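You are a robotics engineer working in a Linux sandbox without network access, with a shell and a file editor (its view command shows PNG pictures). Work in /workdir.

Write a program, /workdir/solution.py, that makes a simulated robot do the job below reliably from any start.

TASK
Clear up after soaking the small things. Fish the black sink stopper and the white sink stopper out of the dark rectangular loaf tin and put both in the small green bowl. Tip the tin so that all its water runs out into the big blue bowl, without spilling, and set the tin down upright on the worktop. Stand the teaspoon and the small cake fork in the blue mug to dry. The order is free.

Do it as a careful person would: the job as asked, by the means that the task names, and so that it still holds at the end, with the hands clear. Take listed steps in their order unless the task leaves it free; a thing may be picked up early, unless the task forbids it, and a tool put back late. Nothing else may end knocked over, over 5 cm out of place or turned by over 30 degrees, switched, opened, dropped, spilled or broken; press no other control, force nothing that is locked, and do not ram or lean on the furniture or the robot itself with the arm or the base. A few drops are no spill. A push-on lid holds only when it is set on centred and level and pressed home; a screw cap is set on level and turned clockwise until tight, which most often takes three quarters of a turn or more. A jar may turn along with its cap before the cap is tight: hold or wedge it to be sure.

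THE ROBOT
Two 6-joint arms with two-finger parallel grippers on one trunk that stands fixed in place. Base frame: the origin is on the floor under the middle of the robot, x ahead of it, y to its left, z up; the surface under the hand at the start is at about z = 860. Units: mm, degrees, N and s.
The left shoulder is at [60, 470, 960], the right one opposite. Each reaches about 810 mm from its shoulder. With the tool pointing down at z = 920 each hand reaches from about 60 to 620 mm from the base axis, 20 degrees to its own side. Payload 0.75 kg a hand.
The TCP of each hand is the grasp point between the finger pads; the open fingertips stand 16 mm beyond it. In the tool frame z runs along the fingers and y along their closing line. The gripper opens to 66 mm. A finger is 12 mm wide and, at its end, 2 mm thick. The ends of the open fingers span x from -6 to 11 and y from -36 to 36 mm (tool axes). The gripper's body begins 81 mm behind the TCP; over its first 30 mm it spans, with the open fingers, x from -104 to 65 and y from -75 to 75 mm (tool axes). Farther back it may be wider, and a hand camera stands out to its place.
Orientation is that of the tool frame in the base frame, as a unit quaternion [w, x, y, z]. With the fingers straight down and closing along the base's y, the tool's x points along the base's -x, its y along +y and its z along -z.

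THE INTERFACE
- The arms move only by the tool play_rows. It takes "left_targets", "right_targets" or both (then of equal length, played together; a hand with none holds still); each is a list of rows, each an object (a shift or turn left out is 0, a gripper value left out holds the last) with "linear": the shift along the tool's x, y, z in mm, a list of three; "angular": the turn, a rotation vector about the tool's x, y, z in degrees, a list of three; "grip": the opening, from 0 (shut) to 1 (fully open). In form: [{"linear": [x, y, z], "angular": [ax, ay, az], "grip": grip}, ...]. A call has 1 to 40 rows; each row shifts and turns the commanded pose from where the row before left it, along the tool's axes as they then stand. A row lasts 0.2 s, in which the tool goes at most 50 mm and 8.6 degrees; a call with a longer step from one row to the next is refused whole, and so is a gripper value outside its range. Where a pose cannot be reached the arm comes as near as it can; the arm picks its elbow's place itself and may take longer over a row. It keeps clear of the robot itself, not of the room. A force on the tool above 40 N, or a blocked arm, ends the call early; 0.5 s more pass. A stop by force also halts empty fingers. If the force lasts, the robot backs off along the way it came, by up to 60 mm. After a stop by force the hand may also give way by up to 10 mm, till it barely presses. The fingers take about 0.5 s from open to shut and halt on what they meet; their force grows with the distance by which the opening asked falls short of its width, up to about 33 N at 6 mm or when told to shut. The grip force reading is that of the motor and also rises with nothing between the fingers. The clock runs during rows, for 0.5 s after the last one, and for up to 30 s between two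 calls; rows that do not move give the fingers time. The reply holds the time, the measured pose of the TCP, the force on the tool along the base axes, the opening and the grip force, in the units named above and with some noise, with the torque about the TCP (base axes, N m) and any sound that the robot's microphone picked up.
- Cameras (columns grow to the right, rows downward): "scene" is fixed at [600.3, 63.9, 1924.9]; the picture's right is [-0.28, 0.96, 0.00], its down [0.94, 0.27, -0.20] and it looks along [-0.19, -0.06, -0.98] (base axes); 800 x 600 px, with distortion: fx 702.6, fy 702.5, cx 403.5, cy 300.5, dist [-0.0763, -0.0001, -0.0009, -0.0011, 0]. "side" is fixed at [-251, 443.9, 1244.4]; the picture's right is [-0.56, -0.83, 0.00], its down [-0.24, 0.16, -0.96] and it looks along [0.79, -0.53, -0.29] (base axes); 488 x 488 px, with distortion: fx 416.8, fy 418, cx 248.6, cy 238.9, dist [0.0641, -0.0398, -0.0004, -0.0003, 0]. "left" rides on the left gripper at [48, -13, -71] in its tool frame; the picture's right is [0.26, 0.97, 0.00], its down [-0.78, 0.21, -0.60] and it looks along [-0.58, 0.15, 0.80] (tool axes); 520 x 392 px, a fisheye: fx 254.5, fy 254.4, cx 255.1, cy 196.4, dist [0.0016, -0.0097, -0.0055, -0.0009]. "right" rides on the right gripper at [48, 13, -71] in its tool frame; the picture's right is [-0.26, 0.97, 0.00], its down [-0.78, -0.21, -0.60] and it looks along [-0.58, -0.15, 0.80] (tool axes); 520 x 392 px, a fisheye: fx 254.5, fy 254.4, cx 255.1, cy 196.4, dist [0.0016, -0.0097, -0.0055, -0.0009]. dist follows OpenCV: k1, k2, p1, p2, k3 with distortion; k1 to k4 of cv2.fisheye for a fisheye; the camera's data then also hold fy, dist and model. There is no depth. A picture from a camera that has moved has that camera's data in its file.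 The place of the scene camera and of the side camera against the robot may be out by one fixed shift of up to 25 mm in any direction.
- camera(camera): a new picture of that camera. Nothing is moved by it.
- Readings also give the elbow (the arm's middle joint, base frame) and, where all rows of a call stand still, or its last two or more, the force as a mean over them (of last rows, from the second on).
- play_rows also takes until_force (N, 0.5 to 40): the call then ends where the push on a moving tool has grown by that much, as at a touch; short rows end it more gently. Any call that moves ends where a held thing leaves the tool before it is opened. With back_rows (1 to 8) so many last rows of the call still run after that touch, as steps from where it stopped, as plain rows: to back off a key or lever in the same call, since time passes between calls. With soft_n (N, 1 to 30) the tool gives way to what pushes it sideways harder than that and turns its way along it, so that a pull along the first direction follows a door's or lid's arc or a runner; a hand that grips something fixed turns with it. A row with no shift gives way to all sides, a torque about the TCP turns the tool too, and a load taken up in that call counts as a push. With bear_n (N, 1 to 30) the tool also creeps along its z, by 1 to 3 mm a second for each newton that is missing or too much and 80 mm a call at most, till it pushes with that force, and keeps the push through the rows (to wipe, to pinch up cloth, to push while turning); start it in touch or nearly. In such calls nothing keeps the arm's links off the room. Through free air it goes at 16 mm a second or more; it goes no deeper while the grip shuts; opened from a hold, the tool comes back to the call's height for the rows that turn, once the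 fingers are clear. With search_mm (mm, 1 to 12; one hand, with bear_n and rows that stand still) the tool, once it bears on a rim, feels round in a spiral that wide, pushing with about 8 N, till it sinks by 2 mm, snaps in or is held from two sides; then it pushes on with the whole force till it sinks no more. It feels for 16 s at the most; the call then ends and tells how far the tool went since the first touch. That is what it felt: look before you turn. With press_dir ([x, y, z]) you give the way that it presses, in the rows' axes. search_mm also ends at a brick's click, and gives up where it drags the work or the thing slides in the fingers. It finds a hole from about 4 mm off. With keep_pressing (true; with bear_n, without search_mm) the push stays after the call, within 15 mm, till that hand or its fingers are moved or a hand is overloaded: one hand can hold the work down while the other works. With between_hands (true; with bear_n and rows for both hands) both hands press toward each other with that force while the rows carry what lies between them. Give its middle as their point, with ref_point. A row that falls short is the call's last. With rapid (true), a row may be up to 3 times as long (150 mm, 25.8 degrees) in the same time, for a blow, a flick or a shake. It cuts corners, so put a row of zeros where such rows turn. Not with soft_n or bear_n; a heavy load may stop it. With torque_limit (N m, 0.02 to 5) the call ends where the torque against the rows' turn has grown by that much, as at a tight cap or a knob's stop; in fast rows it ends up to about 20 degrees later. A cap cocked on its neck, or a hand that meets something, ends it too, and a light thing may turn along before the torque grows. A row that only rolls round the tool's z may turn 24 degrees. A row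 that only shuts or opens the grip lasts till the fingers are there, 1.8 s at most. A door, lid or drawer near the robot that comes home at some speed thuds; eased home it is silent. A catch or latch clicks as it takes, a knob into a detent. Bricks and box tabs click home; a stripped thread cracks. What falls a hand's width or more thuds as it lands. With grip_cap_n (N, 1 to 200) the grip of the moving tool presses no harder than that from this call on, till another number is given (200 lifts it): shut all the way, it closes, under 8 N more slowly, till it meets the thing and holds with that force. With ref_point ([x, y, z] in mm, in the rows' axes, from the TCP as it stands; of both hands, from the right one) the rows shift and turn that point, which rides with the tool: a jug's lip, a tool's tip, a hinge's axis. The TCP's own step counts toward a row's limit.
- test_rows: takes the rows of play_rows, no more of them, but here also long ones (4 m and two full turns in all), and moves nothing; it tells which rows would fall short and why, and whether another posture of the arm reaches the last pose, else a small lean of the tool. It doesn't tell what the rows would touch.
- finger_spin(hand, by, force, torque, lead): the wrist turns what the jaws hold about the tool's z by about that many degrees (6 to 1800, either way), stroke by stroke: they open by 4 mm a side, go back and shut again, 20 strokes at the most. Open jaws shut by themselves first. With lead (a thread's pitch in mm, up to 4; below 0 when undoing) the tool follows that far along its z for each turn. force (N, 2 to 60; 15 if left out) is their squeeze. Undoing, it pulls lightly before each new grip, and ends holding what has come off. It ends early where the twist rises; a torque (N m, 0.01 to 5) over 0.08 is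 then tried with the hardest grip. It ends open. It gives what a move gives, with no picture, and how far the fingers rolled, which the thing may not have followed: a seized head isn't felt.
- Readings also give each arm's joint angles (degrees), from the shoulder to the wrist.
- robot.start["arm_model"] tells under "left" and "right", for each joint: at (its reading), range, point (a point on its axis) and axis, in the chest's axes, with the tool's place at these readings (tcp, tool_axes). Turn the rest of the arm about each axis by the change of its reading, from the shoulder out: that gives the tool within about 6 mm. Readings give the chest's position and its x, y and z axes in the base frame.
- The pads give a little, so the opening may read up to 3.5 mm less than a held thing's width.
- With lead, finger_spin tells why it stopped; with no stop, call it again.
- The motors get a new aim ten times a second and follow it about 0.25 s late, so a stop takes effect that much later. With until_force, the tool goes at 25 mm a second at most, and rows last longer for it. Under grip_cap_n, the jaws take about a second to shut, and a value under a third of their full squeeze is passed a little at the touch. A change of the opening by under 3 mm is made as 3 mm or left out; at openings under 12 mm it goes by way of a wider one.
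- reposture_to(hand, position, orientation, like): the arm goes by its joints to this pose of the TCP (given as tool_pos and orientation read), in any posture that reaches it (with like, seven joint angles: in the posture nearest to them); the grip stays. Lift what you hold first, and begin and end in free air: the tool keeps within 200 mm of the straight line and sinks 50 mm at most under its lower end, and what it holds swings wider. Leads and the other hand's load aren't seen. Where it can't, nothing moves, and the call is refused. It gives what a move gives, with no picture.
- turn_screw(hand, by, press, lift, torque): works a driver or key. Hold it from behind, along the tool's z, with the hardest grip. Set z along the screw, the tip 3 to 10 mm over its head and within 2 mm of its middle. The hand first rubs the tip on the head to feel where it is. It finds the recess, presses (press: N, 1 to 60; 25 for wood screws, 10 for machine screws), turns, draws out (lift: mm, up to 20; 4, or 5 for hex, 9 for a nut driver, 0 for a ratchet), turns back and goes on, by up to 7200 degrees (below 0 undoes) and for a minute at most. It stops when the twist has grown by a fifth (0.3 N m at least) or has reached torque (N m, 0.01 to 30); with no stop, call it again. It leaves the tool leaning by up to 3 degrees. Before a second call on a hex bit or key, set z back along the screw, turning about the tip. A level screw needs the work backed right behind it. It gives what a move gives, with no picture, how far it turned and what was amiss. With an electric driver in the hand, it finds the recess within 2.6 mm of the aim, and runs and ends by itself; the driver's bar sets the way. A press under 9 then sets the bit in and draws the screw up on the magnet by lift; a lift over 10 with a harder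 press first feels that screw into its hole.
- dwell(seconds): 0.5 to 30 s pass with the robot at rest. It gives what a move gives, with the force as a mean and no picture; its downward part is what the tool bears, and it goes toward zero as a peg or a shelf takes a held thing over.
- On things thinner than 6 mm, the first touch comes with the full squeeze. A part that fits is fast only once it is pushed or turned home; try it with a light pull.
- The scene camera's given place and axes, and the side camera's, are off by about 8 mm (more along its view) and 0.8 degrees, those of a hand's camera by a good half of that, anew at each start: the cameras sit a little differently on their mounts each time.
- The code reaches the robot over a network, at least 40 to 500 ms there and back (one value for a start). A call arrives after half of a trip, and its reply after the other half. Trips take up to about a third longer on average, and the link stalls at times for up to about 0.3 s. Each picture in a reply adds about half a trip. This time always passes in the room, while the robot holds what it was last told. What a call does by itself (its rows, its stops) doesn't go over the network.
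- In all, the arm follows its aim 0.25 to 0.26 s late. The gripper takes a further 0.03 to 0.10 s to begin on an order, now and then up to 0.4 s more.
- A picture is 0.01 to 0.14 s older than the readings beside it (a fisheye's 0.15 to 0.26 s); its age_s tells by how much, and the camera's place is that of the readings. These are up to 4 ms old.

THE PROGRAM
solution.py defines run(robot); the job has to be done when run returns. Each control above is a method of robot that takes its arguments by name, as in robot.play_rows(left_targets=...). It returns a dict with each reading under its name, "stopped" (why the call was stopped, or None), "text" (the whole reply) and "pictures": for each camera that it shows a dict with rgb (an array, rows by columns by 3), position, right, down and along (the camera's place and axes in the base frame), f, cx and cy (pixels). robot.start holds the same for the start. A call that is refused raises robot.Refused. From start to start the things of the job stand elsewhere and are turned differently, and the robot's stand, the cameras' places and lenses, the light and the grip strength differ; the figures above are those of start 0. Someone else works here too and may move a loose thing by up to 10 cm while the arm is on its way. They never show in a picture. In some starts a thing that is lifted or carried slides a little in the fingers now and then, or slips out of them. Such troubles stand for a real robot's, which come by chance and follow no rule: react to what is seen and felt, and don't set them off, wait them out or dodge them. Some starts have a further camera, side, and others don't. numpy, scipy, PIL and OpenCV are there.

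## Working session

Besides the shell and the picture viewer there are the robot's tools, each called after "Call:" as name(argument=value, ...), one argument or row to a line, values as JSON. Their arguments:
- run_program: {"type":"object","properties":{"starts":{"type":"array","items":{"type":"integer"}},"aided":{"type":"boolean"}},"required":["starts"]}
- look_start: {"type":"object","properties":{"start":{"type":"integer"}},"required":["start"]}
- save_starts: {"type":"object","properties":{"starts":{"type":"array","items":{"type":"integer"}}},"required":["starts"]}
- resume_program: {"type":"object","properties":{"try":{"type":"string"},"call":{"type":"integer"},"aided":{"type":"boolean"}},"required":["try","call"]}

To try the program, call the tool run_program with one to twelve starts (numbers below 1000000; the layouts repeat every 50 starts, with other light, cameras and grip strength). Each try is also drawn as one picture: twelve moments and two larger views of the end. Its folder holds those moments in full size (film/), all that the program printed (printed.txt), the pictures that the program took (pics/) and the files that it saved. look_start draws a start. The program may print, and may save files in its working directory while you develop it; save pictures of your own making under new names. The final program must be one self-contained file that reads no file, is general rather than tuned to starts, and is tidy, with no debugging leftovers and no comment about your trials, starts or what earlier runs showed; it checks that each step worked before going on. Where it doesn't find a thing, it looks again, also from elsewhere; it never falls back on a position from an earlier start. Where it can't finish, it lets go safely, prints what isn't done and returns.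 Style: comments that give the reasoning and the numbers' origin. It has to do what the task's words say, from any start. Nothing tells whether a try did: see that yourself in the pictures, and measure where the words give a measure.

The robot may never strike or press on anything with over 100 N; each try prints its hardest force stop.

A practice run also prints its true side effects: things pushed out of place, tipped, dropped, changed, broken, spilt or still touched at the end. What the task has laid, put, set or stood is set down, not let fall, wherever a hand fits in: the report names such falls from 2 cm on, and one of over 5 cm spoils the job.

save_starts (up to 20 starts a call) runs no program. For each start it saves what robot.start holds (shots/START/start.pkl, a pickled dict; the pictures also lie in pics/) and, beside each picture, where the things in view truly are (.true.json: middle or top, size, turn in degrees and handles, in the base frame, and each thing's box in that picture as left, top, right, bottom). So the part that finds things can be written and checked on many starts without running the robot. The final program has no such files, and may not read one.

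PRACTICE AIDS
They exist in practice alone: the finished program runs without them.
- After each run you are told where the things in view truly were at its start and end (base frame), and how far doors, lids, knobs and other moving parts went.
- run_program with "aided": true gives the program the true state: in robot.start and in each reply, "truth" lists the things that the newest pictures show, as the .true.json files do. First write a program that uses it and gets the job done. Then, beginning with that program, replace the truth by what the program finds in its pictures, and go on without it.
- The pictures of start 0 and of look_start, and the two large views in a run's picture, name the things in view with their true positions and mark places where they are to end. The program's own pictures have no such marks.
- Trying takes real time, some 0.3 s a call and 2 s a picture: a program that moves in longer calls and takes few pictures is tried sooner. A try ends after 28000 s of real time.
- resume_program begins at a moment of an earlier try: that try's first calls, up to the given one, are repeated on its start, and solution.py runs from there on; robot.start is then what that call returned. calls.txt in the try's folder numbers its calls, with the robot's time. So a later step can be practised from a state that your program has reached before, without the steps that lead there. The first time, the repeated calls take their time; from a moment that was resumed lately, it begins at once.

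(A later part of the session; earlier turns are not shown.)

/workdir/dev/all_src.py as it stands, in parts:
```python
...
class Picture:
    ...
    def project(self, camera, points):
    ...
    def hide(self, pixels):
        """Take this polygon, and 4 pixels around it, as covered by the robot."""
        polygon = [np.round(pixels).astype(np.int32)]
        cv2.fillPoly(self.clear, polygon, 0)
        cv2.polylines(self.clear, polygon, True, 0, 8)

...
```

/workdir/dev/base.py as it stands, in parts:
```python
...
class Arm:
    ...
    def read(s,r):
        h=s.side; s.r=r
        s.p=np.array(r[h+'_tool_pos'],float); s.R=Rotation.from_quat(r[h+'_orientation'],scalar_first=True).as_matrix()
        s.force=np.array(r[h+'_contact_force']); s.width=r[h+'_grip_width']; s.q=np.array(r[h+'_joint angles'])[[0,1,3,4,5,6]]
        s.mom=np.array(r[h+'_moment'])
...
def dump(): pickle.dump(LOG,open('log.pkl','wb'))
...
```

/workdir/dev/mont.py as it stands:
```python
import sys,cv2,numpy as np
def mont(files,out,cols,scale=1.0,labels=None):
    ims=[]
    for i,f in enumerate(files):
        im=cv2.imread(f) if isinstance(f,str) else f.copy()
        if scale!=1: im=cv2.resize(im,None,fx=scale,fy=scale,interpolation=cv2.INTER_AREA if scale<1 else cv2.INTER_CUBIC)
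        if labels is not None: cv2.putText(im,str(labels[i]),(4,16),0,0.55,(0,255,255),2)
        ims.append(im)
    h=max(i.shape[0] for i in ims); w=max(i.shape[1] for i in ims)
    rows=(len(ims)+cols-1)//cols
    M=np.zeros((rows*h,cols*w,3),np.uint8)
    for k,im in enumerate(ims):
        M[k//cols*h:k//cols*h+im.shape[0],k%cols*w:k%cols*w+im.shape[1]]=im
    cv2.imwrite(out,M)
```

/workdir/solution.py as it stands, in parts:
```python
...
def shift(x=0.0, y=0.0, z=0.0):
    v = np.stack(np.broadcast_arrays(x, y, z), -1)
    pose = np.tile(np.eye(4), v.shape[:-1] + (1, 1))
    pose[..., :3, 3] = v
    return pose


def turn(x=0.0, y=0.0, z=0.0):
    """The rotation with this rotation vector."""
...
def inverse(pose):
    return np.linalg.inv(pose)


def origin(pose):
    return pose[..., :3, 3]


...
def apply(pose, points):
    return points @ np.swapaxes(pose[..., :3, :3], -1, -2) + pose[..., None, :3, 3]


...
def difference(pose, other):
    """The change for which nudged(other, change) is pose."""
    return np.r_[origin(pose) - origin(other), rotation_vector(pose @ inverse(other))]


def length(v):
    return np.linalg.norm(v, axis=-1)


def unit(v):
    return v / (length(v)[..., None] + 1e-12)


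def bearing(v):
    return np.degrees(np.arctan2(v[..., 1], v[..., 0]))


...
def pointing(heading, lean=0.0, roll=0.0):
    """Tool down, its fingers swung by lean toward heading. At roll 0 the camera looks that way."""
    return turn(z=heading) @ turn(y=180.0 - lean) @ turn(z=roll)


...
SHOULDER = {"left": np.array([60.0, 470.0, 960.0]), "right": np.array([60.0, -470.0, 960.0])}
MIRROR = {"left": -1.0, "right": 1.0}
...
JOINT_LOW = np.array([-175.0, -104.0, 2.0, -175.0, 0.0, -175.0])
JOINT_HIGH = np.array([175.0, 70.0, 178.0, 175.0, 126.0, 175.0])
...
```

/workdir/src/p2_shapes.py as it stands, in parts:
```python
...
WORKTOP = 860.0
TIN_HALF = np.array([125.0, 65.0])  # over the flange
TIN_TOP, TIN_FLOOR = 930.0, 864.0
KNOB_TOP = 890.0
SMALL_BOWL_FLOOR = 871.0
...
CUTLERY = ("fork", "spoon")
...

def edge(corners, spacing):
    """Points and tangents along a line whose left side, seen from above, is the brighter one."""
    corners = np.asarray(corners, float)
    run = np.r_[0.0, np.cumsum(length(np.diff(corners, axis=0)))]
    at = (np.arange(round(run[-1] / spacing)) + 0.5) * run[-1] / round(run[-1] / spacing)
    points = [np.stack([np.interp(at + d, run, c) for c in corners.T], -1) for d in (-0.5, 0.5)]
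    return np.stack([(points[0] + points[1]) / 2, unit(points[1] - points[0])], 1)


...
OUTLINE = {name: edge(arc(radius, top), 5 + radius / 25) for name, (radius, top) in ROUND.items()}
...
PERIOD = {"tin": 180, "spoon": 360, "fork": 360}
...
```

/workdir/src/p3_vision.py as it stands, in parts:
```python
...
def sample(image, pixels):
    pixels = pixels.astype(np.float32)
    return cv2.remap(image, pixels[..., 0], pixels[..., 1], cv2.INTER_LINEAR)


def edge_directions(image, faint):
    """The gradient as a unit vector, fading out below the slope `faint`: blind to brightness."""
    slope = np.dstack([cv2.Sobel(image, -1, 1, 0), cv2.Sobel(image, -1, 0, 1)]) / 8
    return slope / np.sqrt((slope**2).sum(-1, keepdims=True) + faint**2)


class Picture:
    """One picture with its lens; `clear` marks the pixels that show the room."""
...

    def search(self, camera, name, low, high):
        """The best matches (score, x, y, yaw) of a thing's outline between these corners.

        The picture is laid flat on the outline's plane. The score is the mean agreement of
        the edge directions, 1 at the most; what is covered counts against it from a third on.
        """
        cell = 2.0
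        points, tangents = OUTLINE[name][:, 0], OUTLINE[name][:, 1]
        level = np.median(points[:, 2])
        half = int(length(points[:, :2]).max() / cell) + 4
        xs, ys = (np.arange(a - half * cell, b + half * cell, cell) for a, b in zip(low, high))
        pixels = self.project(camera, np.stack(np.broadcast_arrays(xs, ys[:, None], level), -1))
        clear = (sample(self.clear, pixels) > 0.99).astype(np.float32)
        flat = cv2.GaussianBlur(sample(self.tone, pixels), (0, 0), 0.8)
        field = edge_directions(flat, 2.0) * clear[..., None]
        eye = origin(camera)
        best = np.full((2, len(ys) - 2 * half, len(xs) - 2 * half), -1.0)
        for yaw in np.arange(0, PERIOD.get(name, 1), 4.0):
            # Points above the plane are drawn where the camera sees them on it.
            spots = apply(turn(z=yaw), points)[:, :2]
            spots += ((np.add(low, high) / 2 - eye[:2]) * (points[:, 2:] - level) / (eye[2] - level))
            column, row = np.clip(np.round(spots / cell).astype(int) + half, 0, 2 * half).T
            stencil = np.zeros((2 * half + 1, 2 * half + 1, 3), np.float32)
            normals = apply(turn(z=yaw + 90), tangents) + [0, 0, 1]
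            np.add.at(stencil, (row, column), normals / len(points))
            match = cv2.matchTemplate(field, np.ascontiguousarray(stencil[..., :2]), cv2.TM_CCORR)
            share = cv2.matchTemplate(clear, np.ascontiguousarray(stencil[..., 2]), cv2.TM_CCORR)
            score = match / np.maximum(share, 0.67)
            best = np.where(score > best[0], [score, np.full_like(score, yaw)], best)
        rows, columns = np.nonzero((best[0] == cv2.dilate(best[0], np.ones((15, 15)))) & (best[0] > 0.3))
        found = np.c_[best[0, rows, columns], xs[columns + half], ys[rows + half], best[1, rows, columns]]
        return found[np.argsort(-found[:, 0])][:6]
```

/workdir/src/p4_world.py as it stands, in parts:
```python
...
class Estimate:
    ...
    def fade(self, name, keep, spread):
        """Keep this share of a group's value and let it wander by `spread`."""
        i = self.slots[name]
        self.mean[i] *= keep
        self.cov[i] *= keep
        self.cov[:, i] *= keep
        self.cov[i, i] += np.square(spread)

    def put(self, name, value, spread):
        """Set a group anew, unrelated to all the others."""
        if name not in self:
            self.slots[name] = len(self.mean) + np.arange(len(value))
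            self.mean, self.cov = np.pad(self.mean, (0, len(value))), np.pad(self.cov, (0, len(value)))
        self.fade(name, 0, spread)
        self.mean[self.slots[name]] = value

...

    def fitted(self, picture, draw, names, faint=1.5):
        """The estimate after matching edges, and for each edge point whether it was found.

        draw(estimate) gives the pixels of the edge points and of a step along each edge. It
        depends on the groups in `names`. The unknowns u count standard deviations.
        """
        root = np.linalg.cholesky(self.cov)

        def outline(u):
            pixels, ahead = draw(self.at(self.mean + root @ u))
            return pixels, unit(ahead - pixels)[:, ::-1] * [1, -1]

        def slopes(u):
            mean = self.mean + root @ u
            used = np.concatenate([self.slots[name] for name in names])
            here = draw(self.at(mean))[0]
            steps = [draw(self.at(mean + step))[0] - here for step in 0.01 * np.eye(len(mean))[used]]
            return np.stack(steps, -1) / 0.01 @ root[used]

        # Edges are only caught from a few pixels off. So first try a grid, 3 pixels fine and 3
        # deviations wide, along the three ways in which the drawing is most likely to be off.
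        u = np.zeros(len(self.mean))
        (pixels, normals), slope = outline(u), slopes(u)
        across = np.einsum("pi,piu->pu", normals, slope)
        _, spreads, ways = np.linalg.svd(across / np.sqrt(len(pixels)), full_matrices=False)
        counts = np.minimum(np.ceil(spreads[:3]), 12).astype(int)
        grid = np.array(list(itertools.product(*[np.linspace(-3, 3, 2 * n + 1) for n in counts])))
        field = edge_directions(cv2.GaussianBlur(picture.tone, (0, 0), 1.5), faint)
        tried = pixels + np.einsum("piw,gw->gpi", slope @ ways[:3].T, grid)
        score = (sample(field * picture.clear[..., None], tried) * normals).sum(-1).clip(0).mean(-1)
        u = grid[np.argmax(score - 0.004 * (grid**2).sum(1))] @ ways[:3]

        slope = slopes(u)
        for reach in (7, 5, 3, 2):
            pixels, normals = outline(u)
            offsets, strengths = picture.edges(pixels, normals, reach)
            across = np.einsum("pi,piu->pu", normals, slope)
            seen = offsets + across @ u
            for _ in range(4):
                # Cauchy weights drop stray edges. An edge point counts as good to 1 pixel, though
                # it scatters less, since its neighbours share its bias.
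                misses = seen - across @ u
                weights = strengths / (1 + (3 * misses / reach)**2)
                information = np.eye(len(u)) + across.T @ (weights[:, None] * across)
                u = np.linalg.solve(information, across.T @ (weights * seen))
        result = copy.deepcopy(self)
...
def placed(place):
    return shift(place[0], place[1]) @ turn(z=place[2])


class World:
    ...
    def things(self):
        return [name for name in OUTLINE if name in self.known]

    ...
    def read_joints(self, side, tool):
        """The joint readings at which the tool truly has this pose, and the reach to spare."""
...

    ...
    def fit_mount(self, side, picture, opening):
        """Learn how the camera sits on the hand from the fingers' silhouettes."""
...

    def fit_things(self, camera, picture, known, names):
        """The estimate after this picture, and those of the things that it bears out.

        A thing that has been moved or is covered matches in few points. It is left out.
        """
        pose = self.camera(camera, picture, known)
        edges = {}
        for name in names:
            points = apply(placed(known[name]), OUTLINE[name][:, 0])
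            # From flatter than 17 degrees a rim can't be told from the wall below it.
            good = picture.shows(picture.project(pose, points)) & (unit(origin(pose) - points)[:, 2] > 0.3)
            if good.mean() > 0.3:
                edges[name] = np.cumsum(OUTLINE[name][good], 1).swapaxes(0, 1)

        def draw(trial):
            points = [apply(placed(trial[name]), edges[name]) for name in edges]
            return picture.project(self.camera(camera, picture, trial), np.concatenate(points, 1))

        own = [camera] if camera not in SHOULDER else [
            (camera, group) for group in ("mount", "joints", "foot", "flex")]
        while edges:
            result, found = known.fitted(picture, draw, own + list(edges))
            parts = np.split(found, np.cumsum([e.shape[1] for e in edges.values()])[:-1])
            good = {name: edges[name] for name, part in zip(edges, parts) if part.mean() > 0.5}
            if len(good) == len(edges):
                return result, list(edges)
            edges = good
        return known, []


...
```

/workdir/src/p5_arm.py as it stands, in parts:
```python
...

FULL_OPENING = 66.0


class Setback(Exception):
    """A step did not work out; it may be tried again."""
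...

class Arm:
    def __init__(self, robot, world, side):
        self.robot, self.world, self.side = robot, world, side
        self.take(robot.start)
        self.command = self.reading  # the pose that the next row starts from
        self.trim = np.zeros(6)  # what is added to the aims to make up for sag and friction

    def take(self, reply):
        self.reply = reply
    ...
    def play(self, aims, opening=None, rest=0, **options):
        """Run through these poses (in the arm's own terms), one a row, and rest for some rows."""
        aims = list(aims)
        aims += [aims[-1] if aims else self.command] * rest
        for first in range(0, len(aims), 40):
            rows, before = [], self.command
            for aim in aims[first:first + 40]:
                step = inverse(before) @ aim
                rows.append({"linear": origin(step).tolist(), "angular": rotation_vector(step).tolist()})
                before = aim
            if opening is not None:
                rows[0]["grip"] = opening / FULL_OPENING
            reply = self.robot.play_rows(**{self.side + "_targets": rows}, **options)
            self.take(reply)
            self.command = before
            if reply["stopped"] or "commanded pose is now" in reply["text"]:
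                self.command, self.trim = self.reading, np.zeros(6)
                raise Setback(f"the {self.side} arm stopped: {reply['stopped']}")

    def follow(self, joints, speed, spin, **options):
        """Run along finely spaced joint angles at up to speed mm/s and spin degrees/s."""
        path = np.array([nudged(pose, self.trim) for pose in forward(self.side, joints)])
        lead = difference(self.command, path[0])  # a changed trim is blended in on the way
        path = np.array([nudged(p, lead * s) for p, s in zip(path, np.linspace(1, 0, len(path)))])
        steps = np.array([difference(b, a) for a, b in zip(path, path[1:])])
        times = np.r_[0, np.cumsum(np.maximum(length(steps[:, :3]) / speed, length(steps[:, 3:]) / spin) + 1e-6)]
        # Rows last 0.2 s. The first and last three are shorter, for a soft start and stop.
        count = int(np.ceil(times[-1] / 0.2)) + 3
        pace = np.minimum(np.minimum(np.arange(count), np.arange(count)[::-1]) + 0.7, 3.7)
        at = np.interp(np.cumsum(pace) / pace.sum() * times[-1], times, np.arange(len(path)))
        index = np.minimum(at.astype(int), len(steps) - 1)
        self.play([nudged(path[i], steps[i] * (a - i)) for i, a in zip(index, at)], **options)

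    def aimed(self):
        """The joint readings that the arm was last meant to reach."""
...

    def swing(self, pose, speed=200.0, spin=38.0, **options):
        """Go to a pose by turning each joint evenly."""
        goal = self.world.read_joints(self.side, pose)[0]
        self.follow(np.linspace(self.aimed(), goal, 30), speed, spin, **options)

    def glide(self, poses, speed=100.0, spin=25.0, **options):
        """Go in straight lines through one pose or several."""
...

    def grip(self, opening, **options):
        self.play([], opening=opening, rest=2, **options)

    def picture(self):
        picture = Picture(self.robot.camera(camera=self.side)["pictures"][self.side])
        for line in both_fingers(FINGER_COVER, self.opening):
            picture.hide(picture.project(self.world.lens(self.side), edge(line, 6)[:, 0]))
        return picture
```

```bash
cd /workdir/src
python - <<'E'
s=open('p4_world.py').read()
s=s.replace("def fitted(self, picture, draw, names, faint=1.5):","def fitted(self, picture, draw, names, rough=True, faint=1.5):")
s=s.replace('''        # Edges are only caught from a few pixels off. So first try a grid, 3 pixels fine and 3
        # deviations wide, along the three ways in which the drawing is most likely to be off.
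        u = np.zeros(len(self.mean))
        (pixels, normals), slope = outline(u), slopes(u)
        across = np.einsum("pi,piu->pu", normals, slope)
        _, spreads, ways = np.linalg.svd(across / np.sqrt(len(pixels)), full_matrices=False)
        counts = np.minimum(np.ceil(spreads[:3]), 12).astype(int)
        grid = np.array(list(itertools.product(*[np.linspace(-3, 3, 2 * n + 1) for n in counts])))
        field = edge_directions(cv2.GaussianBlur(picture.tone, (0, 0), 1.5), faint)
        tried = pixels + np.einsum("piw,gw->gpi", slope @ ways[:3].T, grid)
        score = (sample(field * picture.clear[..., None], tried) * normals).sum(-1).clip(0).mean(-1)
        u = grid[np.argmax(score - 0.004 * (grid**2).sum(1))] @ ways[:3]

        slope = slopes(u)
        for reach in (7, 5, 3, 2):
''','''        u = np.zeros(len(self.mean))
        if rough:
            # Edges are only caught from a few pixels off. So first try a grid, 3 pixels fine and
            # 3 deviations wide, along the three ways in which the drawing is most likely off.
            (pixels, normals), slope = outline(u), slopes(u)
            across = np.einsum("pi,piu->pu", normals, slope)
            _, spreads, ways = np.linalg.svd(across / np.sqrt(len(pixels)), full_matrices=False)
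            steps = [np.linspace(-3, 3, 2 * min(int(s) + 1, 14) + 1) for s in spreads[:3]]
            grid = np.array(list(itertools.product(*steps)))
            tried = pixels + np.einsum("piw,gw->gpi", slope @ ways[:3].T, grid)
            field = edge_directions(cv2.GaussianBlur(picture.tone, (0, 0), 1.5), faint)
            agreement = (sample(field * picture.clear[..., None], tried) * normals).sum(-1)
            u = grid[np.argmax(agreement.clip(0).mean(-1) - 0.004 * (grid**2).sum(1))] @ ways[:3]

        slope = slopes(u)
        for reach in (6, 4, 3, 2):
''')
s=s.replace('''    def fit_things(self, camera, picture, known, names):
        """The estimate after this picture, and those of the things that it bears out.

        A thing that has been moved or is covered matches in few points. It is left out.
        """
        pose = self.camera(camera, picture, known)
        edges = {}
        for name in names:
            points = apply(placed(known[name]), OUTLINE[name][:, 0])
''','''    def fit_things(self, camera, picture, names, rough=True):
        """Learn from these things' edges in a picture, and tell which of them it bears out.

        A thing that has been moved or is covered matches in few points. It is left out.
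        """
        pose = self.camera(camera, picture)
        edges = {}
        for name in names:
            points = apply(self[name], OUTLINE[name][:, 0])
''')
s=s.replace("result, found = known.fitted(picture, draw, own + list(edges))","result, found = self.known.fitted(picture, draw, own + list(edges), rough)")
s=s.replace('''                return result, list(edges)
            edges = good
        return known, []
''','''                self.known = result
                break
            edges = good
        return list(edges)

    def note(self, name, place):
        """Take a thing's place from a search. If that is as expected, what was known is kept."""
        place = np.array(place)
        if name in self.known:
            period = PERIOD.get(name, 360)
            off = place - self.known[name]
            off[2] = (off[2] + period / 2) % period - period / 2
            if length(off[:2]) < 5 and abs(off[2]) < 5:
                self.known.fade(name, 1, [2, 2, 1])
                return
            place[2] = self.known[name][2] + off[2]
        self.known.put(name, place, [100, 100, 10])

    def gaps(self, points, skip=()):
        """How far each point is from the nearest vessel's wall, inside or outside of it."""
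        gap = np.full(points.shape[:-1], 1000.0)
        for name, (half, radius, top, narrowing) in VESSELS.items():
            if name not in self.known or name in skip:
                continue
            local = apply(inverse(self[name]), points)
            beyond = np.abs(local[..., :2]) - half
            out = length(beyond.clip(0)) + beyond.max(-1).clip(None, 0) - radius
            above = local[..., 2] - top
            if narrowing is None:
                here = np.hypot(out.clip(0), above.clip(0)) + np.maximum(out, above).clip(None, 0)
            else:
                within = -out - np.polyval(narrowing, above.clip(None, 0) / (WORKTOP - top))
                here = np.hypot(np.where(out < 0, within.clip(0), out), above.clip(0))
                here = np.where((out < 0) & (above < 0), within, here)
            gap = np.minimum(gap, here)
        return gap
''')
open('p4_world.py','w').write(s)

s=open('p2_shapes.py').read()
s=s.replace('''

def edge(corners''','''# As obstacles: half sizes and corner radius of the rim, its height, and how far the inner wall
# lies within the rim's outer edge, as a polynomial of the share of the depth (None: solid).
VESSELS = {"tin": (TIN_HALF - 17.6, 17.6, TIN_TOP, [12, 8]),
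           "big bowl": (0, 124.0, 960.0, [75, 5, 4]),
           "small bowl": (0, 74.0, 928.0, [50, 5, 4]),
           "mug": (0, 40.0, 955.0, None),
           "plate": (0, 100.0, 895.0, None)}


def edge(corners''',1)
s=s.rstrip('\n')+'''


def hand_balls(opening):
    """The hand as balls (x, y, z, radius) in its tool frame: the two fingers, and the rest."""
    finger = np.array([(3, 1, 13, 4), (2, 3, 3, 8), (1, 7, -15, 13), (0, 13, -45, 22)], float)
    finger[:, 1] += opening / 2
    # The body lies within the box that the robot's description gives; then camera and wrist.
    body = [(x, y, -96, 15) for x in (-89, -55, -20, 15, 50) for y in (-60, -30, 0, 30, 60)]
    body += [(48, -13, -76, 20), (48, 13, -76, 20), (0, 0, -150, 55), (0, 0, -200, 50)]
    return np.r_[finger, finger * [1, -1, 1, 1]], np.array(body, float)


'''
open('p2_shapes.py','w').write(s)

s=open('p3_vision.py').read()
s=s.replace("def search(self, camera, name, low, high):","def search(self, camera, name, low, high, pull=0.0):")
s=s.replace('''what is covered counts against it from a third on.
''','''what is covered counts against it from a third on.
        Each mm away from the middle costs `pull`, which decides where an outline could slide.
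''')
s=s.replace('''        rows, columns = np.nonzero((best[0] == cv2.dilate(best[0], np.ones((15, 15)))) & (best[0] > 0.3))
        found = np.c_[best[0, rows, columns], xs[columns + half], ys[rows + half], best[1, rows, columns]]
        return found[np.argsort(-found[:, 0])][:6]
''','''        xs, ys = np.meshgrid(xs[half:-half], ys[half:-half])
        score = best[0] - pull * np.hypot(xs - middle[0], ys - middle[1])
        peaks = (score == cv2.dilate(score, np.ones((15, 15)))) & (score > 0.5)
        found = np.stack([score, xs, ys, best[1]], -1)[peaks]
        return found[np.argsort(-found[:, 0])][:8]
''')
s=s.replace("        eye = origin(camera)\n","        eye, middle = origin(camera), np.add(low, high) / 2\n")
s=s.replace("spots += ((np.add(low, high) / 2 - eye[:2]) * (points[:, 2:] - level) / (eye[2] - level))","spots += (middle - eye[:2]) * (points[:, 2:] - level) / (eye[2] - level)")
open('p3_vision.py','w').write(s)

s=open('p5_arm.py').read()
s=s.replace('''            if reply["stopped"] or "commanded pose is now" in reply["text"]:
                self.command, self.trim = self.reading, np.zeros(6)
''','''            if reply["stopped"]:  # the next row then starts from the measured pose
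                self.command, self.trim = self.reading, np.zeros(6)
''')
s=s.replace('''    def follow(self, joints, speed, spin, **options):
        """Run along finely spaced joint angles at up to speed mm/s and spin degrees/s."""
''','''    def follow(self, joints, speed, spin, **options):
        """Run along finely spaced joint angles at up to speed mm/s and spin degrees/s."""
''')
s=s.replace('''        self.follow(np.linspace(self.aimed(), goal, 30), speed, spin, **options)
''','''        self.trim = np.zeros(6)
        self.follow(np.linspace(self.aimed(), goal, 30), speed, spin, **options)
''')
s=s.replace('''    def grip(self''','''    def retrim(self):
        """Aim beyond by as much as the tool now trails. That stays alike while it goes one way."""
        self.trim = difference(self.command, self.reading)

    def close_in(self, pose, stages, speed=60.0):
        """Come down on a pose along the tool's axis, trimming anew at these distances from it."""
        for distance in (*stages, 0):
            self.retrim()
            self.glide(pose @ shift(z=-distance), speed=min(speed, 25 + 2 * distance))

    def strain(self, poses):
        """What these poses cost: much near the end of the reach or of a joint's range."""
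        q, spare = self.world.read_joints(self.side, poses)
        room = np.minimum(q - JOINT_LOW, JOINT_HIGH - q)
        room[..., 4] = np.minimum(room[..., 4], q[..., 4] - 10)  # 10 degrees from the singularity
        return shortage(room.min(-1), 3, 25) + shortage(spare, 4, 40)

    def crowding(self, poses, opening, skip=()):
        """What these poses cost for bringing the hand near the vessels or the worktop."""
        fingers, body = hand_balls(opening)
        near = self.world.gaps(apply(poses, fingers[:, :3]), skip) - fingers[:, 3]
        centres = apply(poses, body[:, :3])
        # Low clutter that isn't looked for stands up to 20 mm above the worktop.
        far = np.minimum(self.world.gaps(centres), centres[..., 2] - WORKTOP - 20) - body[:, 3]
        return shortage(near.min(-1), 0, 12) + shortage(far.min(-1), 0, 30)

    def grip(self''')
s=s.replace('''class Arm:''','''def shortage(margin, least, ample):
    """A cost: 0 for an ample margin, rising to 1 at the least one, and TOO_COSTLY below that."""
    return np.clip((ample - margin) / (ample - least), 0, None)**2 + TOO_COSTLY * (margin < least)


def choices(**values):
    """All combinations of these values, as one array for each."""
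    return [a.ravel() for a in np.meshgrid(*values.values(), indexing="ij")]


class Arm:''')
s=s.replace("FULL_OPENING = 66.0\n","FULL_OPENING = 66.0\nTOO_COSTLY = 100.0\n")
open('p5_arm.py','w').write(s)
E
cat > p6_looking.py <<'E'
# ---------------------------------------------------------------------------------------------
# Finding things
# ---------------------------------------------------------------------------------------------

REACHED = ((200.0, -620.0), (780.0, 620.0))  # the corners of the worktop that the hands can reach


class Lookout:
    def __init__(self, robot):
        self.robot = robot
        self.world = World(robot.start)
        self.arms = {side: Arm(robot, self.world, side) for side in SHOULDER}
        self.away = set()  # things that no longer lie where their outline would be seen

    def calibrate(self, arm):
        """Hold the fingers up before the bright wall, to see where the camera sits on the hand."""
        for heading, lean in ((10, 65), (25, 75), (-10, 55), (0, 85)):
            arm.swing(shift(*SHOULDER[arm.side]) @ turn(z=heading) @ shift(320, 0, 250)
                      @ pointing(0, lean), rest=1, opening=FULL_OPENING)
            picture = Picture(self.robot.camera(camera=arm.side)["pictures"][arm.side])
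            share = self.world.fit_mount(arm.side, picture, arm.opening)
            print('mount', share, self.world.known[arm.side, "mount"])
            if share > 0.9:
                return

    def park(self, arm):
        """Out to the arm's own side, in front of the worktop and out of the scene camera's way."""
        heading = -25 * MIRROR[arm.side]
        arm.swing(shift(*SHOULDER[arm.side]) @ turn(z=heading) @ shift(210, 0, 190) @ pointing(0))

    def survey(self):
        """Find everything in a picture of the scene camera."""
        picture = Picture(self.robot.camera(camera="scene")["pictures"]["scene"])
        camera = self.world.camera("scene", picture)
        found = {}
        for name in OUTLINE:
            if name in self.away:
                continue
            matches = picture.search(camera, name, *REACHED)
            if name in CUTLERY:
                matches = matches[self.world.gaps(np.c_[matches[:, 1:3], [900.0] * len(matches)]) > 0]
            found[name] = matches
            if name not in CUTLERY and len(matches):
                self.world.note(name, matches[0, 1:])
        names = [n for n in CUTLERY if n in found]
        pairs = [p for p in itertools.product(*[found[n] for n in names])
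                 if len(p) < 2 or length(p[0][1:3] - p[1][1:3]) > 20]
        for name, match in zip(names, max(pairs, key=lambda p: sum(m[0] for m in p))):
            self.world.note(name, match[1:])
        return self.world.fit_things("scene", picture, list(found), rough=False)

    def look(self, arm, target=None):
        """Take a picture from the hand. Tell how far the target is from where it was expected."""
        world, picture = self.world, arm.picture()
        marks = [name for name in world.things() if name != target and name not in self.away]
        world.fit_things(arm.side, picture, marks)
        if target is None:
            return None
        before = world.known[target]
        matches = picture.search(world.camera(arm.side, picture), target, before[:2] - 120,
                                 before[:2] + 120, pull=0.0005)
        if not len(matches) or matches[0, 0] < 0.65:
            raise Setback(f"the {target} isn't where it was")
        world.note(target, matches[0, 1:])
        if not world.fit_things(arm.side, picture, [target], rough=False):
            raise Setback(f"the {target} can't be made out")
        off = world.known[target] - before
        print('look', target, matches[0], off)
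        return length(off[:2]) + abs(off[2])


E
cat > p7_stoppers.py <<'E'
# ---------------------------------------------------------------------------------------------
# The stoppers
# ---------------------------------------------------------------------------------------------

KNOB_OPENING = 40.0  # 12 mm to spare on either side of a knob


def plan_stopper(arm, name, spot):
    """The poses that take a stopper by its knob and set it down on `spot`, level as it stood."""
    world, shoulder = arm.world, SHOULDER[arm.side]
    knob = origin(world[name]) + [0, 0, KNOB_TOP - 10]
    lean, swerve = choices(lean=np.arange(0, 31, 5.0), swerve=np.arange(-90, 91, 15.0))
    # The knob's middle lies 10 mm beyond the TCP, where the fingertips are, and they are 3 mm
    # off the tool's axis. So the tips stay 4 mm above the disc.
    hold = pointing(0, lean) @ shift(-3, 0, -10)
    grasp = shift(*knob) @ turn(z=bearing(knob - shoulder) + swerve) @ hold
    cost = (arm.strain(grasp) + arm.strain(grasp @ shift(z=-140)) + arm.crowding(grasp, KNOB_OPENING)
            + (lean / 40)**2 + (swerve / 150)**2)
    options = []
    for swerve in np.arange(-45, 46, 15.0):
        release = shift(*spot) @ shift(z=knob[2] - TIN_FLOOR) @ turn(z=bearing(spot - shoulder) + swerve) @ hold
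        total = (cost + arm.strain(release) + arm.strain(release @ shift(z=-140))
                 + arm.crowding(release, 30) + (swerve / 150)**2)
        best = np.argmin(total)
        options.append((total[best], grasp[best], release[best]))
    return min(options, key=lambda option: option[0])


def move_stopper(lookout, name, way):
    world, arm = lookout.world, lookout.arms["left"]

    def spot():
        bowl = origin(world["small bowl"])
        across = apply(turn(z=90), unit(bowl - SHOULDER[arm.side] * [1, 1, 0])[None])[0]
        return bowl + way * 22 * across + [0, 0, SMALL_BOWL_FLOOR + 10]

    cost, grasp, release = plan_stopper(arm, name, spot())
    arm.swing(grasp @ shift(z=-140), rest=1, opening=FULL_OPENING)
    lookout.look(arm, name)
    cost, grasp, release = plan_stopper(arm, name, spot())
    arm.glide(grasp @ shift(z=-50), rest=1, opening=KNOB_OPENING)
    lookout.look(arm, name)
    cost, grasp, release = plan_stopper(arm, name, spot())
    arm.close_in(grasp, [12])
    show(arm, 'grasp', grasp)
    arm.picture()
    arm.grip(0)
    show(arm, 'shut')
    lookout.away.add(name)
    arm.glide(grasp @ shift(z=-140))
    arm.swing(release @ shift(z=-140), rest=1)
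    lookout.look(arm, "small bowl")
    cost, grasp, release = plan_stopper(arm, name, spot())
    arm.glide(release @ shift(z=-50))
    arm.close_in(release, [12])
    show(arm, 'release', release)
    truth(lookout.robot, arm.side, 'stopper')
    arm.grip(30)
    arm.glide(release @ shift(z=-140))
    truth(lookout.robot, arm.side, 'stopper')


E
cat > /workdir/dev/dbg.py <<'E'
np.set_printoptions(precision=1, suppress=True, linewidth=200)
def show(a,tag='',aim=None):
    r=a.reply; h=a.side
    print('%-8s'%tag,'t%.0f'%r['t'],'p',origin(a.tool),'lag',difference(a.reading,a.command),'' if aim is None else 'miss %s'%difference(a.tool,aim),'F',r[h+'_contact_force'],'M',r[h+'_moment'],'w',a.opening,r[h+'_grasp_force'],*[l for l in r['text'].split('\n') if not l.startswith(('t:','left_','right_','chest'))])
def truth(robot,cam,name):
    r=robot.camera(camera=cam)
    for t in r.get('truth') or []:
        if name in t['name']: print('   T',{k:v for k,v in t.items() if k not in('box','size','handles')})
E
cat > /workdir/dev/build.sh <<'E'
#!/bin/bash
# build.sh extra.py : library parts 1..N plus an experiment
cd /workdir; cat src/p[0-9]*.py ${1:+dev/dbg.py dev/$1} > solution.py; python -m py_compile solution.py && wc -l solution.py
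E
cat > /workdir/dev/e2.py <<'E'
def run(robot):
    K=Lookout(robot); W=K.world; a=K.arms['left']
    for arm in K.arms.values(): K.calibrate(arm); K.park(arm)
    print(K.survey())
    move_stopper(K,'black stopper',1); move_stopper(K,'white stopper',-1)
    def G(lean,depth=35):
        # left long wall; tool y across the wall
        return W['tin']@shift(0,61,TIN_TOP)@turn(x=-lean)@pointing(0)@shift(-3,0,depth-16)
    lean=20
    a.swing(G(lean)@shift(60,0,-140),rest=1,opening=66); K.look(a,'tin')
    a.glide(G(lean)@shift(z=-80),rest=1,opening=40); K.look(a)
    a.close_in(G(lean),[12]); show(a,'grasp',G(lean)); truth(robot,'left','loaf')
    a.grip(0); show(a,'shut'); truth(robot,'left','loaf'); robot.camera(camera='side')
    a.glide(shift(z=60)@G(lean),speed=30,rest=2); show(a,'up',shift(z=60)@G(lean)); truth(robot,'left','loaf'); robot.camera(camera='side')
    a.play([],rest=15); truth(robot,'left','loaf')
    a.glide(shift(z=25)@G(lean),speed=30,rest=2); a.retrim(); a.glide(G(lean),speed=15,rest=2); show(a,'down',G(lean)); truth(robot,'left','loaf')
    a.grip(40); a.glide(G(lean)@shift(z=-80)); truth(robot,'left','loaf')
E
cd ../dev; ./build.sh e2.py
```

```text
850 solution.py
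```

Call:
run_program(
  starts=[0],
  aided=true,
)

```text
start 0: the program crashed; ended at 38 s after 18 calls; force stops 0; side effects: left plug is still touched; picture: runs/007_start0/film.png
truly, at the start (base frame, mm): sink stopper middle [480.0, 330.0, 877.0], turned -90.0 degrees; cereal bowl middle [364.0, 133.0, 894.0], turned 78.0 degrees; sink stopper middle [580.0, 330.0, 877.0], turned -90.0 degrees; loaf tin middle [530.0, 330.0, 895.0], turned 0.0 degrees; serving bowl middle [595.0, 120.0, 910.0], turned -90.0 degrees; dark worktop top [660.0, 100.0, 860.0], turned -90.0 degrees; teaspoon middle [420.0, -183.0, 867.0], turned -72.0 degrees; blue mug top [550.0, -60.0, 867.0], turned 0.0 degrees; cake fork middle [490.0, -289.0, 863.0], turned 0.0 degrees; tumbler middle [430.0, -650.0, 906.0], turned -90.0 degrees
truly, at the end (base frame, mm): sink stopper middle [381.0, 151.0, 1035.0], turned -102.0 degrees; cereal bowl middle [364.0, 133.0, 894.0], turned 78.0 degrees; sink stopper middle [580.0, 330.0, 877.0], turned -90.0 degrees; loaf tin middle [530.0, 330.0, 895.0], turned 0.0 degrees; serving bowl middle [595.0, 120.0, 910.0], turned -90.0 degrees; dark worktop top [660.0, 100.0, 860.0], turned -90.0 degrees; teaspoon middle [420.0, -183.0, 867.0], turned -72.0 degrees; blue mug top [550.0, -60.0, 867.0], turned 0.0 degrees; cake fork middle [490.0, -289.0, 863.0], turned 0.0 degrees; mug middle [568.0, -60.0, 907.0], turned 0.0 degrees; tumbler middle [430.0, -650.0, 906.0], turned -90.0 degrees
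truly, parts that move: kitchen scale tare button slides from 0 (shut) to 2 (open) mm: -0 at the start, -0 to -0 on the way, -0 at the end; toaster browning dial turns from 0 (shut) to 250 (open) degrees: 100 at the start, 100 to 100 on the way, 100 at the end
mount 1.0 [-6.6  0.2  5.1 -0.2  0.1 -0.1]
mount 0.972972972972973 [ 1.9  1.1 -0.5 -0.2 -0.2 -0.2]
['big bowl', 'small bowl', 'mug', 'plate', 'tin', 'black stopper', 'white stopper', 'spoon', 'fork']
look black stopper [  1.  478.6 336.    0. ] [-0.3  0.8 -0.4]
look black stopper [  1.  477.5 334.1   0. ] [  0.5  -0.4 -16.3]
grasp    t30 p [479.  330.2 890.2] lag [ 1.2 -1.2  6.2 -0.6 -0.7  0.2] miss [-0.3 -0.8  0.2  0.5 -0.  -0. ] F [2.0, -2.0, 6.1] M [0.12, 0.33, 0.04] w 39.9 0.0 left joints allow a turn about the tool's z of: [130.0, -210.0]
shut     t32 p [479.3 330.5 889.9] lag [ 1.5 -0.9  5.9 -0.6 -0.7  0. ]  F [-6.7, 1.8, 3.6] M [0.0, -0.38, -0.06] w 12.9 33.6 left joints allow a turn about the tool's z of: [130.0, -210.0]
Traceback (most recent call last):
  File "solution.py", line 838, in run
    move_stopper(K,'black stopper',1); move_stopper(K,'white stopper',-1)
    ~~~~~~~~~~~~^^^^^^^^^^^^^^^^^^^^^
  File "solution.py", line 815, in move_stopper
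    lookout.look(arm, "small bowl")
    ~~~~~~~~~~~~^^^^^^^^^^^^^^^^^^^
  File "solution.py", line 755, in look
    raise Setback(f"the {target} isn't where it was")
<run_path>.Setback: the small bowl isn't where it was
```

```bash
cd /workdir/dev; cat > vp.py <<'E'
import sys,glob,cv2,numpy as np
from mont import mont
run=glob.glob(f'/workdir/runs/{sys.argv[1]}*')[-1]; F=sorted(glob.glob(run+'/pics/*.png')+glob.glob(run+'/pics/*.jpg'))
F=[f for f in F if not f.split('/')[-1].startswith('000')]
if len(sys.argv)<3: print([(i,f.split('/')[-1][:-4]) for i,f in enumerate(F)]); sys.exit()
idx=eval(sys.argv[2]); cols=int(sys.argv[3]) if len(sys.argv)>3 else 4; sc=float(sys.argv[4]) if len(sys.argv)>4 else .8
ims=[]
for i in idx:
    im=(255*(cv2.imread(F[i])/255.)**0.7).astype('uint8'); s=sc*min(520/im.shape[1],392/im.shape[0])
    ims.append(cv2.resize(im,None,fx=s,fy=s,interpolation=cv2.INTER_AREA if s<1 else cv2.INTER_CUBIC))
mont(ims,'/workdir/dev/z.png',cols,1,[F[i].split('/')[-1][:-4] for i in idx])
E
python vp.py 007; python vp.py 007 "range(-7,0)"
```

```text
[(0, '002_left'), (1, '006_right'), (2, '009_scene'), (3, '012_left'), (4, '014_left'), (5, '018_left'), (6, '023_left')]
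```

View /workdir/dev/z.png

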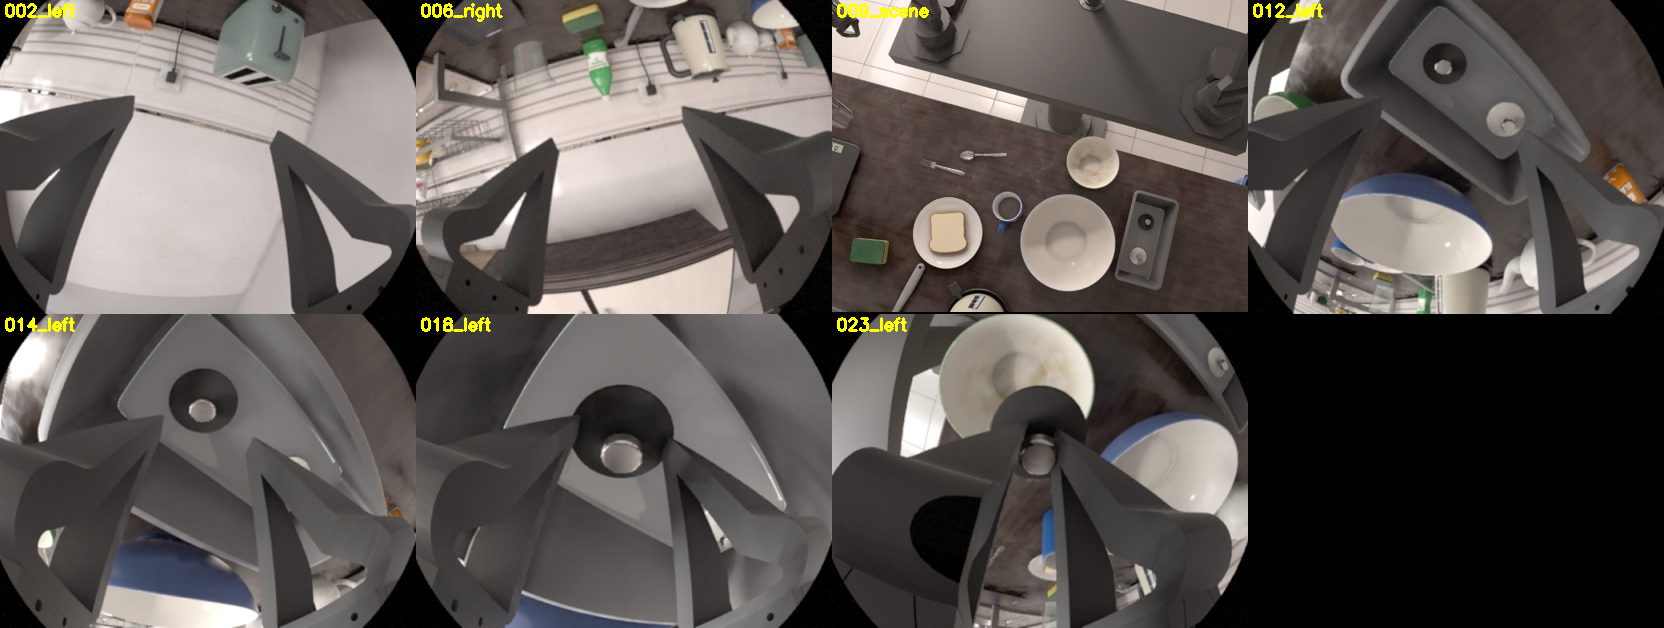

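```bash
cd /workdir/src
python - <<'E'
s=open('p5_arm.py').read()
s=s.replace('''        self.trim = np.zeros(6)  # what is added to the aims to make up for sag and friction
''','''        self.trim = np.zeros(6)  # what is added to the aims to make up for sag and friction
        self.load = None  # points on the outline of what is held, in the tool frame
''')
s=s.replace('''            picture.hide(picture.project(self.world.lens(self.side), edge(line, 6)[:, 0]))
        return picture
''','''            picture.hide(picture.project(lens, edge(line, 6)[:, 0]))
        if self.load is not None:
            picture.hide(cv2.convexHull(picture.project(lens, self.load).astype(np.float32)))
        return picture
''')
s=s.replace('''["pictures"][self.side])
        for line''','''["pictures"][self.side])
        lens = self.world.lens(self.side)
        for line''')
open('p5_arm.py','w').write(s)
s=open('p4_world.py').read()
s=s.replace("self.known.fade(name, 1, [2, 2, 1])","self.known.fade(name, 1, [2, 2, 1 if name in PERIOD else 0])")
s=s.replace("self.known.put(name, place, [100, 100, 10])","self.known.put(name, place, [100, 100, 10 if name in PERIOD else 0.01])")
open('p4_world.py','w').write(s)
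s=open('p7_stoppers.py').read()
s=s.replace("    lookout.away.add(name)\n","    lookout.away.add(name)\n    arm.load = apply(inverse(arm.tool) @ world[name], OUTLINE[name][:, 0])\n")
s=s.replace("    arm.grip(30)\n","    arm.grip(30)\n    arm.load = None\n")
s=s.replace("    arm.picture()\n","")
open('p7_stoppers.py','w').write(s)
E
cd ../dev; sed -i "s/('t:','left_','right_','chest')/('t:','left','right','chest')/" dbg.py; ./build.sh e2.py
```

```text
855 solution.py
```

Call:
run_program(
  starts=[0],
  aided=true,
)

```text
start 0: the program crashed; ended at 37 s after 17 calls; force stops 0; side effects: left plug is still touched; picture: runs/008_start0/film.png
truly, at the start (base frame, mm): sink stopper middle [480.0, 330.0, 877.0], turned -90.0 degrees; cereal bowl middle [364.0, 133.0, 894.0], turned 78.0 degrees; sink stopper middle [580.0, 330.0, 877.0], turned -90.0 degrees; loaf tin middle [530.0, 330.0, 895.0], turned 0.0 degrees; serving bowl middle [595.0, 120.0, 910.0], turned -90.0 degrees; dark worktop top [660.0, 100.0, 860.0], turned -90.0 degrees; teaspoon middle [420.0, -183.0, 867.0], turned -72.0 degrees; blue mug top [550.0, -60.0, 867.0], turned 0.0 degrees; cake fork middle [490.0, -289.0, 863.0], turned 0.0 degrees; tumbler middle [430.0, -650.0, 906.0], turned -90.0 degrees
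truly, at the end (base frame, mm): sink stopper middle [383.0, 154.0, 1036.0], turned -101.0 degrees; cereal bowl middle [364.0, 133.0, 894.0], turned 78.0 degrees; sink stopper middle [580.0, 330.0, 877.0], turned -90.0 degrees; loaf tin middle [530.0, 330.0, 895.0], turned 0.0 degrees; serving bowl middle [595.0, 120.0, 910.0], turned -90.0 degrees; dark worktop top [660.0, 100.0, 860.0], turned -90.0 degrees; teaspoon middle [420.0, -183.0, 867.0], turned -72.0 degrees; blue mug top [550.0, -60.0, 867.0], turned 0.0 degrees; cake fork middle [490.0, -289.0, 863.0], turned 0.0 degrees; mug middle [568.0, -60.0, 907.0], turned 0.0 degrees; tumbler middle [430.0, -650.0, 906.0], turned -90.0 degrees
truly, parts that move: kitchen scale tare button slides from 0 (shut) to 2 (open) mm: -0 at the start, -0 to -0 on the way, -0 at the end; toaster browning dial turns from 0 (shut) to 250 (open) degrees: 100 at the start, 100 to 100 on the way, 100 at the end
mount 1.0 [-6.6  0.3  5.  -0.2  0.2 -0.1]
mount 0.972972972972973 [ 1.9  1.1 -0.5 -0.2 -0.2 -0.2]
['big bowl', 'small bowl', 'mug', 'plate', 'tin', 'black stopper', 'white stopper', 'spoon', 'fork']
look black stopper [  1.  479.6 327.4   0. ] [-0.8  0.  -0. ]
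look black stopper [  1.  480.7 327.9   0. ] [ 0.1 -0.1  0. ]
grasp    t30 p [482.2 323.4 890.7] lag [ 1.2 -2.5  6.7 -0.8 -0.7  0.1] miss [ 0.  -1.7  0.7 -0.1 -0.1 -0.4] F [1.7, -2.8, 6.2] M [0.09, 0.34, 0.08] w 39.9 0.0
shut     t32 p [482.3 323.6 889.5] lag [ 1.3 -2.3  5.5 -0.7 -0.5  0.2]  F [-1.7, -0.5, 5.5] M [0.05, 0.05, 0.01] w 13.7 33.6
Traceback (most recent call last):
  File "solution.py", line 843, in run
    move_stopper(K,'black stopper',1); move_stopper(K,'white stopper',-1)
    ~~~~~~~~~~~~^^^^^^^^^^^^^^^^^^^^^
  File "solution.py", line 819, in move_stopper
    lookout.look(arm, "small bowl")
    ~~~~~~~~~~~~^^^^^^^^^^^^^^^^^^^
  File "solution.py", line 759, in look
    raise Setback(f"the {target} isn't where it was")
<run_path>.Setback: the small bowl isn't where it was
```

```bash
cd /workdir; cat runs/008*/printed.txt | cut -c1-220; cd dev; python vp.py 008
```

```text
mount 1.0 [-6.6  0.3  5.  -0.2  0.2 -0.1]
mount 0.972972972972973 [ 1.9  1.1 -0.5 -0.2 -0.2 -0.2]
['big bowl', 'small bowl', 'mug', 'plate', 'tin', 'black stopper', 'white stopper', 'spoon', 'fork']
look black stopper [  1.  479.6 327.4   0. ] [-0.8  0.  -0. ]
look black stopper [  1.  480.7 327.9   0. ] [ 0.1 -0.1  0. ]
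grasp    t30 p [482.2 323.4 890.7] lag [ 1.2 -2.5  6.7 -0.8 -0.7  0.1] miss [ 0.  -1.7  0.7 -0.1 -0.1 -0.4] F [1.7, -2.8, 6.2] M [0.09, 0.34, 0.08] w 39.9 0.0
shut     t32 p [482.3 323.6 889.5] lag [ 1.3 -2.3  5.5 -0.7 -0.5  0.2]  F [-1.7, -0.5, 5.5] M [0.05, 0.05, 0.01] w 13.7 33.6
Traceback (most recent call last):
  File "solution.py", line 843, in run
    move_stopper(K,'black stopper',1); move_stopper(K,'white stopper',-1)
    ~~~~~~~~~~~~^^^^^^^^^^^^^^^^^^^^^
  File "solution.py", line 819, in move_stopper
    lookout.look(arm, "small bowl")
    ~~~~~~~~~~~~^^^^^^^^^^^^^^^^^^^
  File "solution.py", line 759, in look
    raise Setback(f"the {target} isn't where it was")
<run_path>.Setback: the small bowl isn't where it was
[(0, '002_left'), (1, '006_right'), (2, '009_scene'), (3, '012_left'), (4, '014_left'), (5, '022_left')]
```

```bash
cd /workdir/dev; cat >> dbg.py <<'E'
import pickle as _pickle
class Recorder:
    def __init__(s,robot): s.robot=robot; s.start=robot.start; s.Refused=robot.Refused; s.log=[('start',{},robot.start)]
    def __getattr__(s,name):
        def call(**kw):
            r=getattr(s.robot,name)(**kw); s.log.append((name,kw,r)); return r
        return call
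def recorded(fn):
    def run(robot):
        if getattr(robot,'replay',False): return fn(robot)
        r=Recorder(robot)
        try: return fn(r)
        finally: _pickle.dump(r.log,open('rec.pkl','wb'))
    return run
E
cat > build.sh <<'E'
#!/bin/bash
# build.sh extra.py : library parts 1..N plus an experiment
cd /workdir; cat src/p[0-9]*.py ${1:+dev/dbg.py dev/$1} > solution.py; [ -n "$1" ] && echo "run=recorded(run)" >> solution.py; python -m py_compile solution.py && wc -l solution.py
E
cat > replay.py <<'E'
import sys,glob,pickle
class End(Exception): pass
class Replay:
    replay=True
    class Refused(Exception): pass
    def __init__(s,run,stop=10**9):
        s.log=pickle.load(open(glob.glob(f'/workdir/runs/{run}*')[-1]+'/rec.pkl','rb')); s.start=s.log[0][2]; s.i=0; s.stop=stop
    def __getattr__(s,name):
        def call(**kw):
            s.i+=1
            if s.i>=len(s.log) or s.i>s.stop: raise End('end')
            n,k,r=s.log[s.i]
            if n!=name or k.get('camera')!=kw.get('camera'): raise End(f'diverged at {s.i}: {n} vs {name}')
            return r
        return call
def load():
    g={}; exec(compile(open('/workdir/solution.py').read(),'/workdir/solution.py','exec'),g); return g
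def replay(run,stop=10**9,g=None):
    g=g or load()
    try: g['run'](Replay(run,stop))
    except Exception as e:
        print('ended:',type(e).__name__,e); tb=e.__traceback__; fr={}
        while tb: fr[tb.tb_frame.f_code.co_name]=tb.tb_frame.f_locals; tb=tb.tb_next
        return g,fr
    return g,None
E
./build.sh e2.py
```

```text
870 solution.py
```

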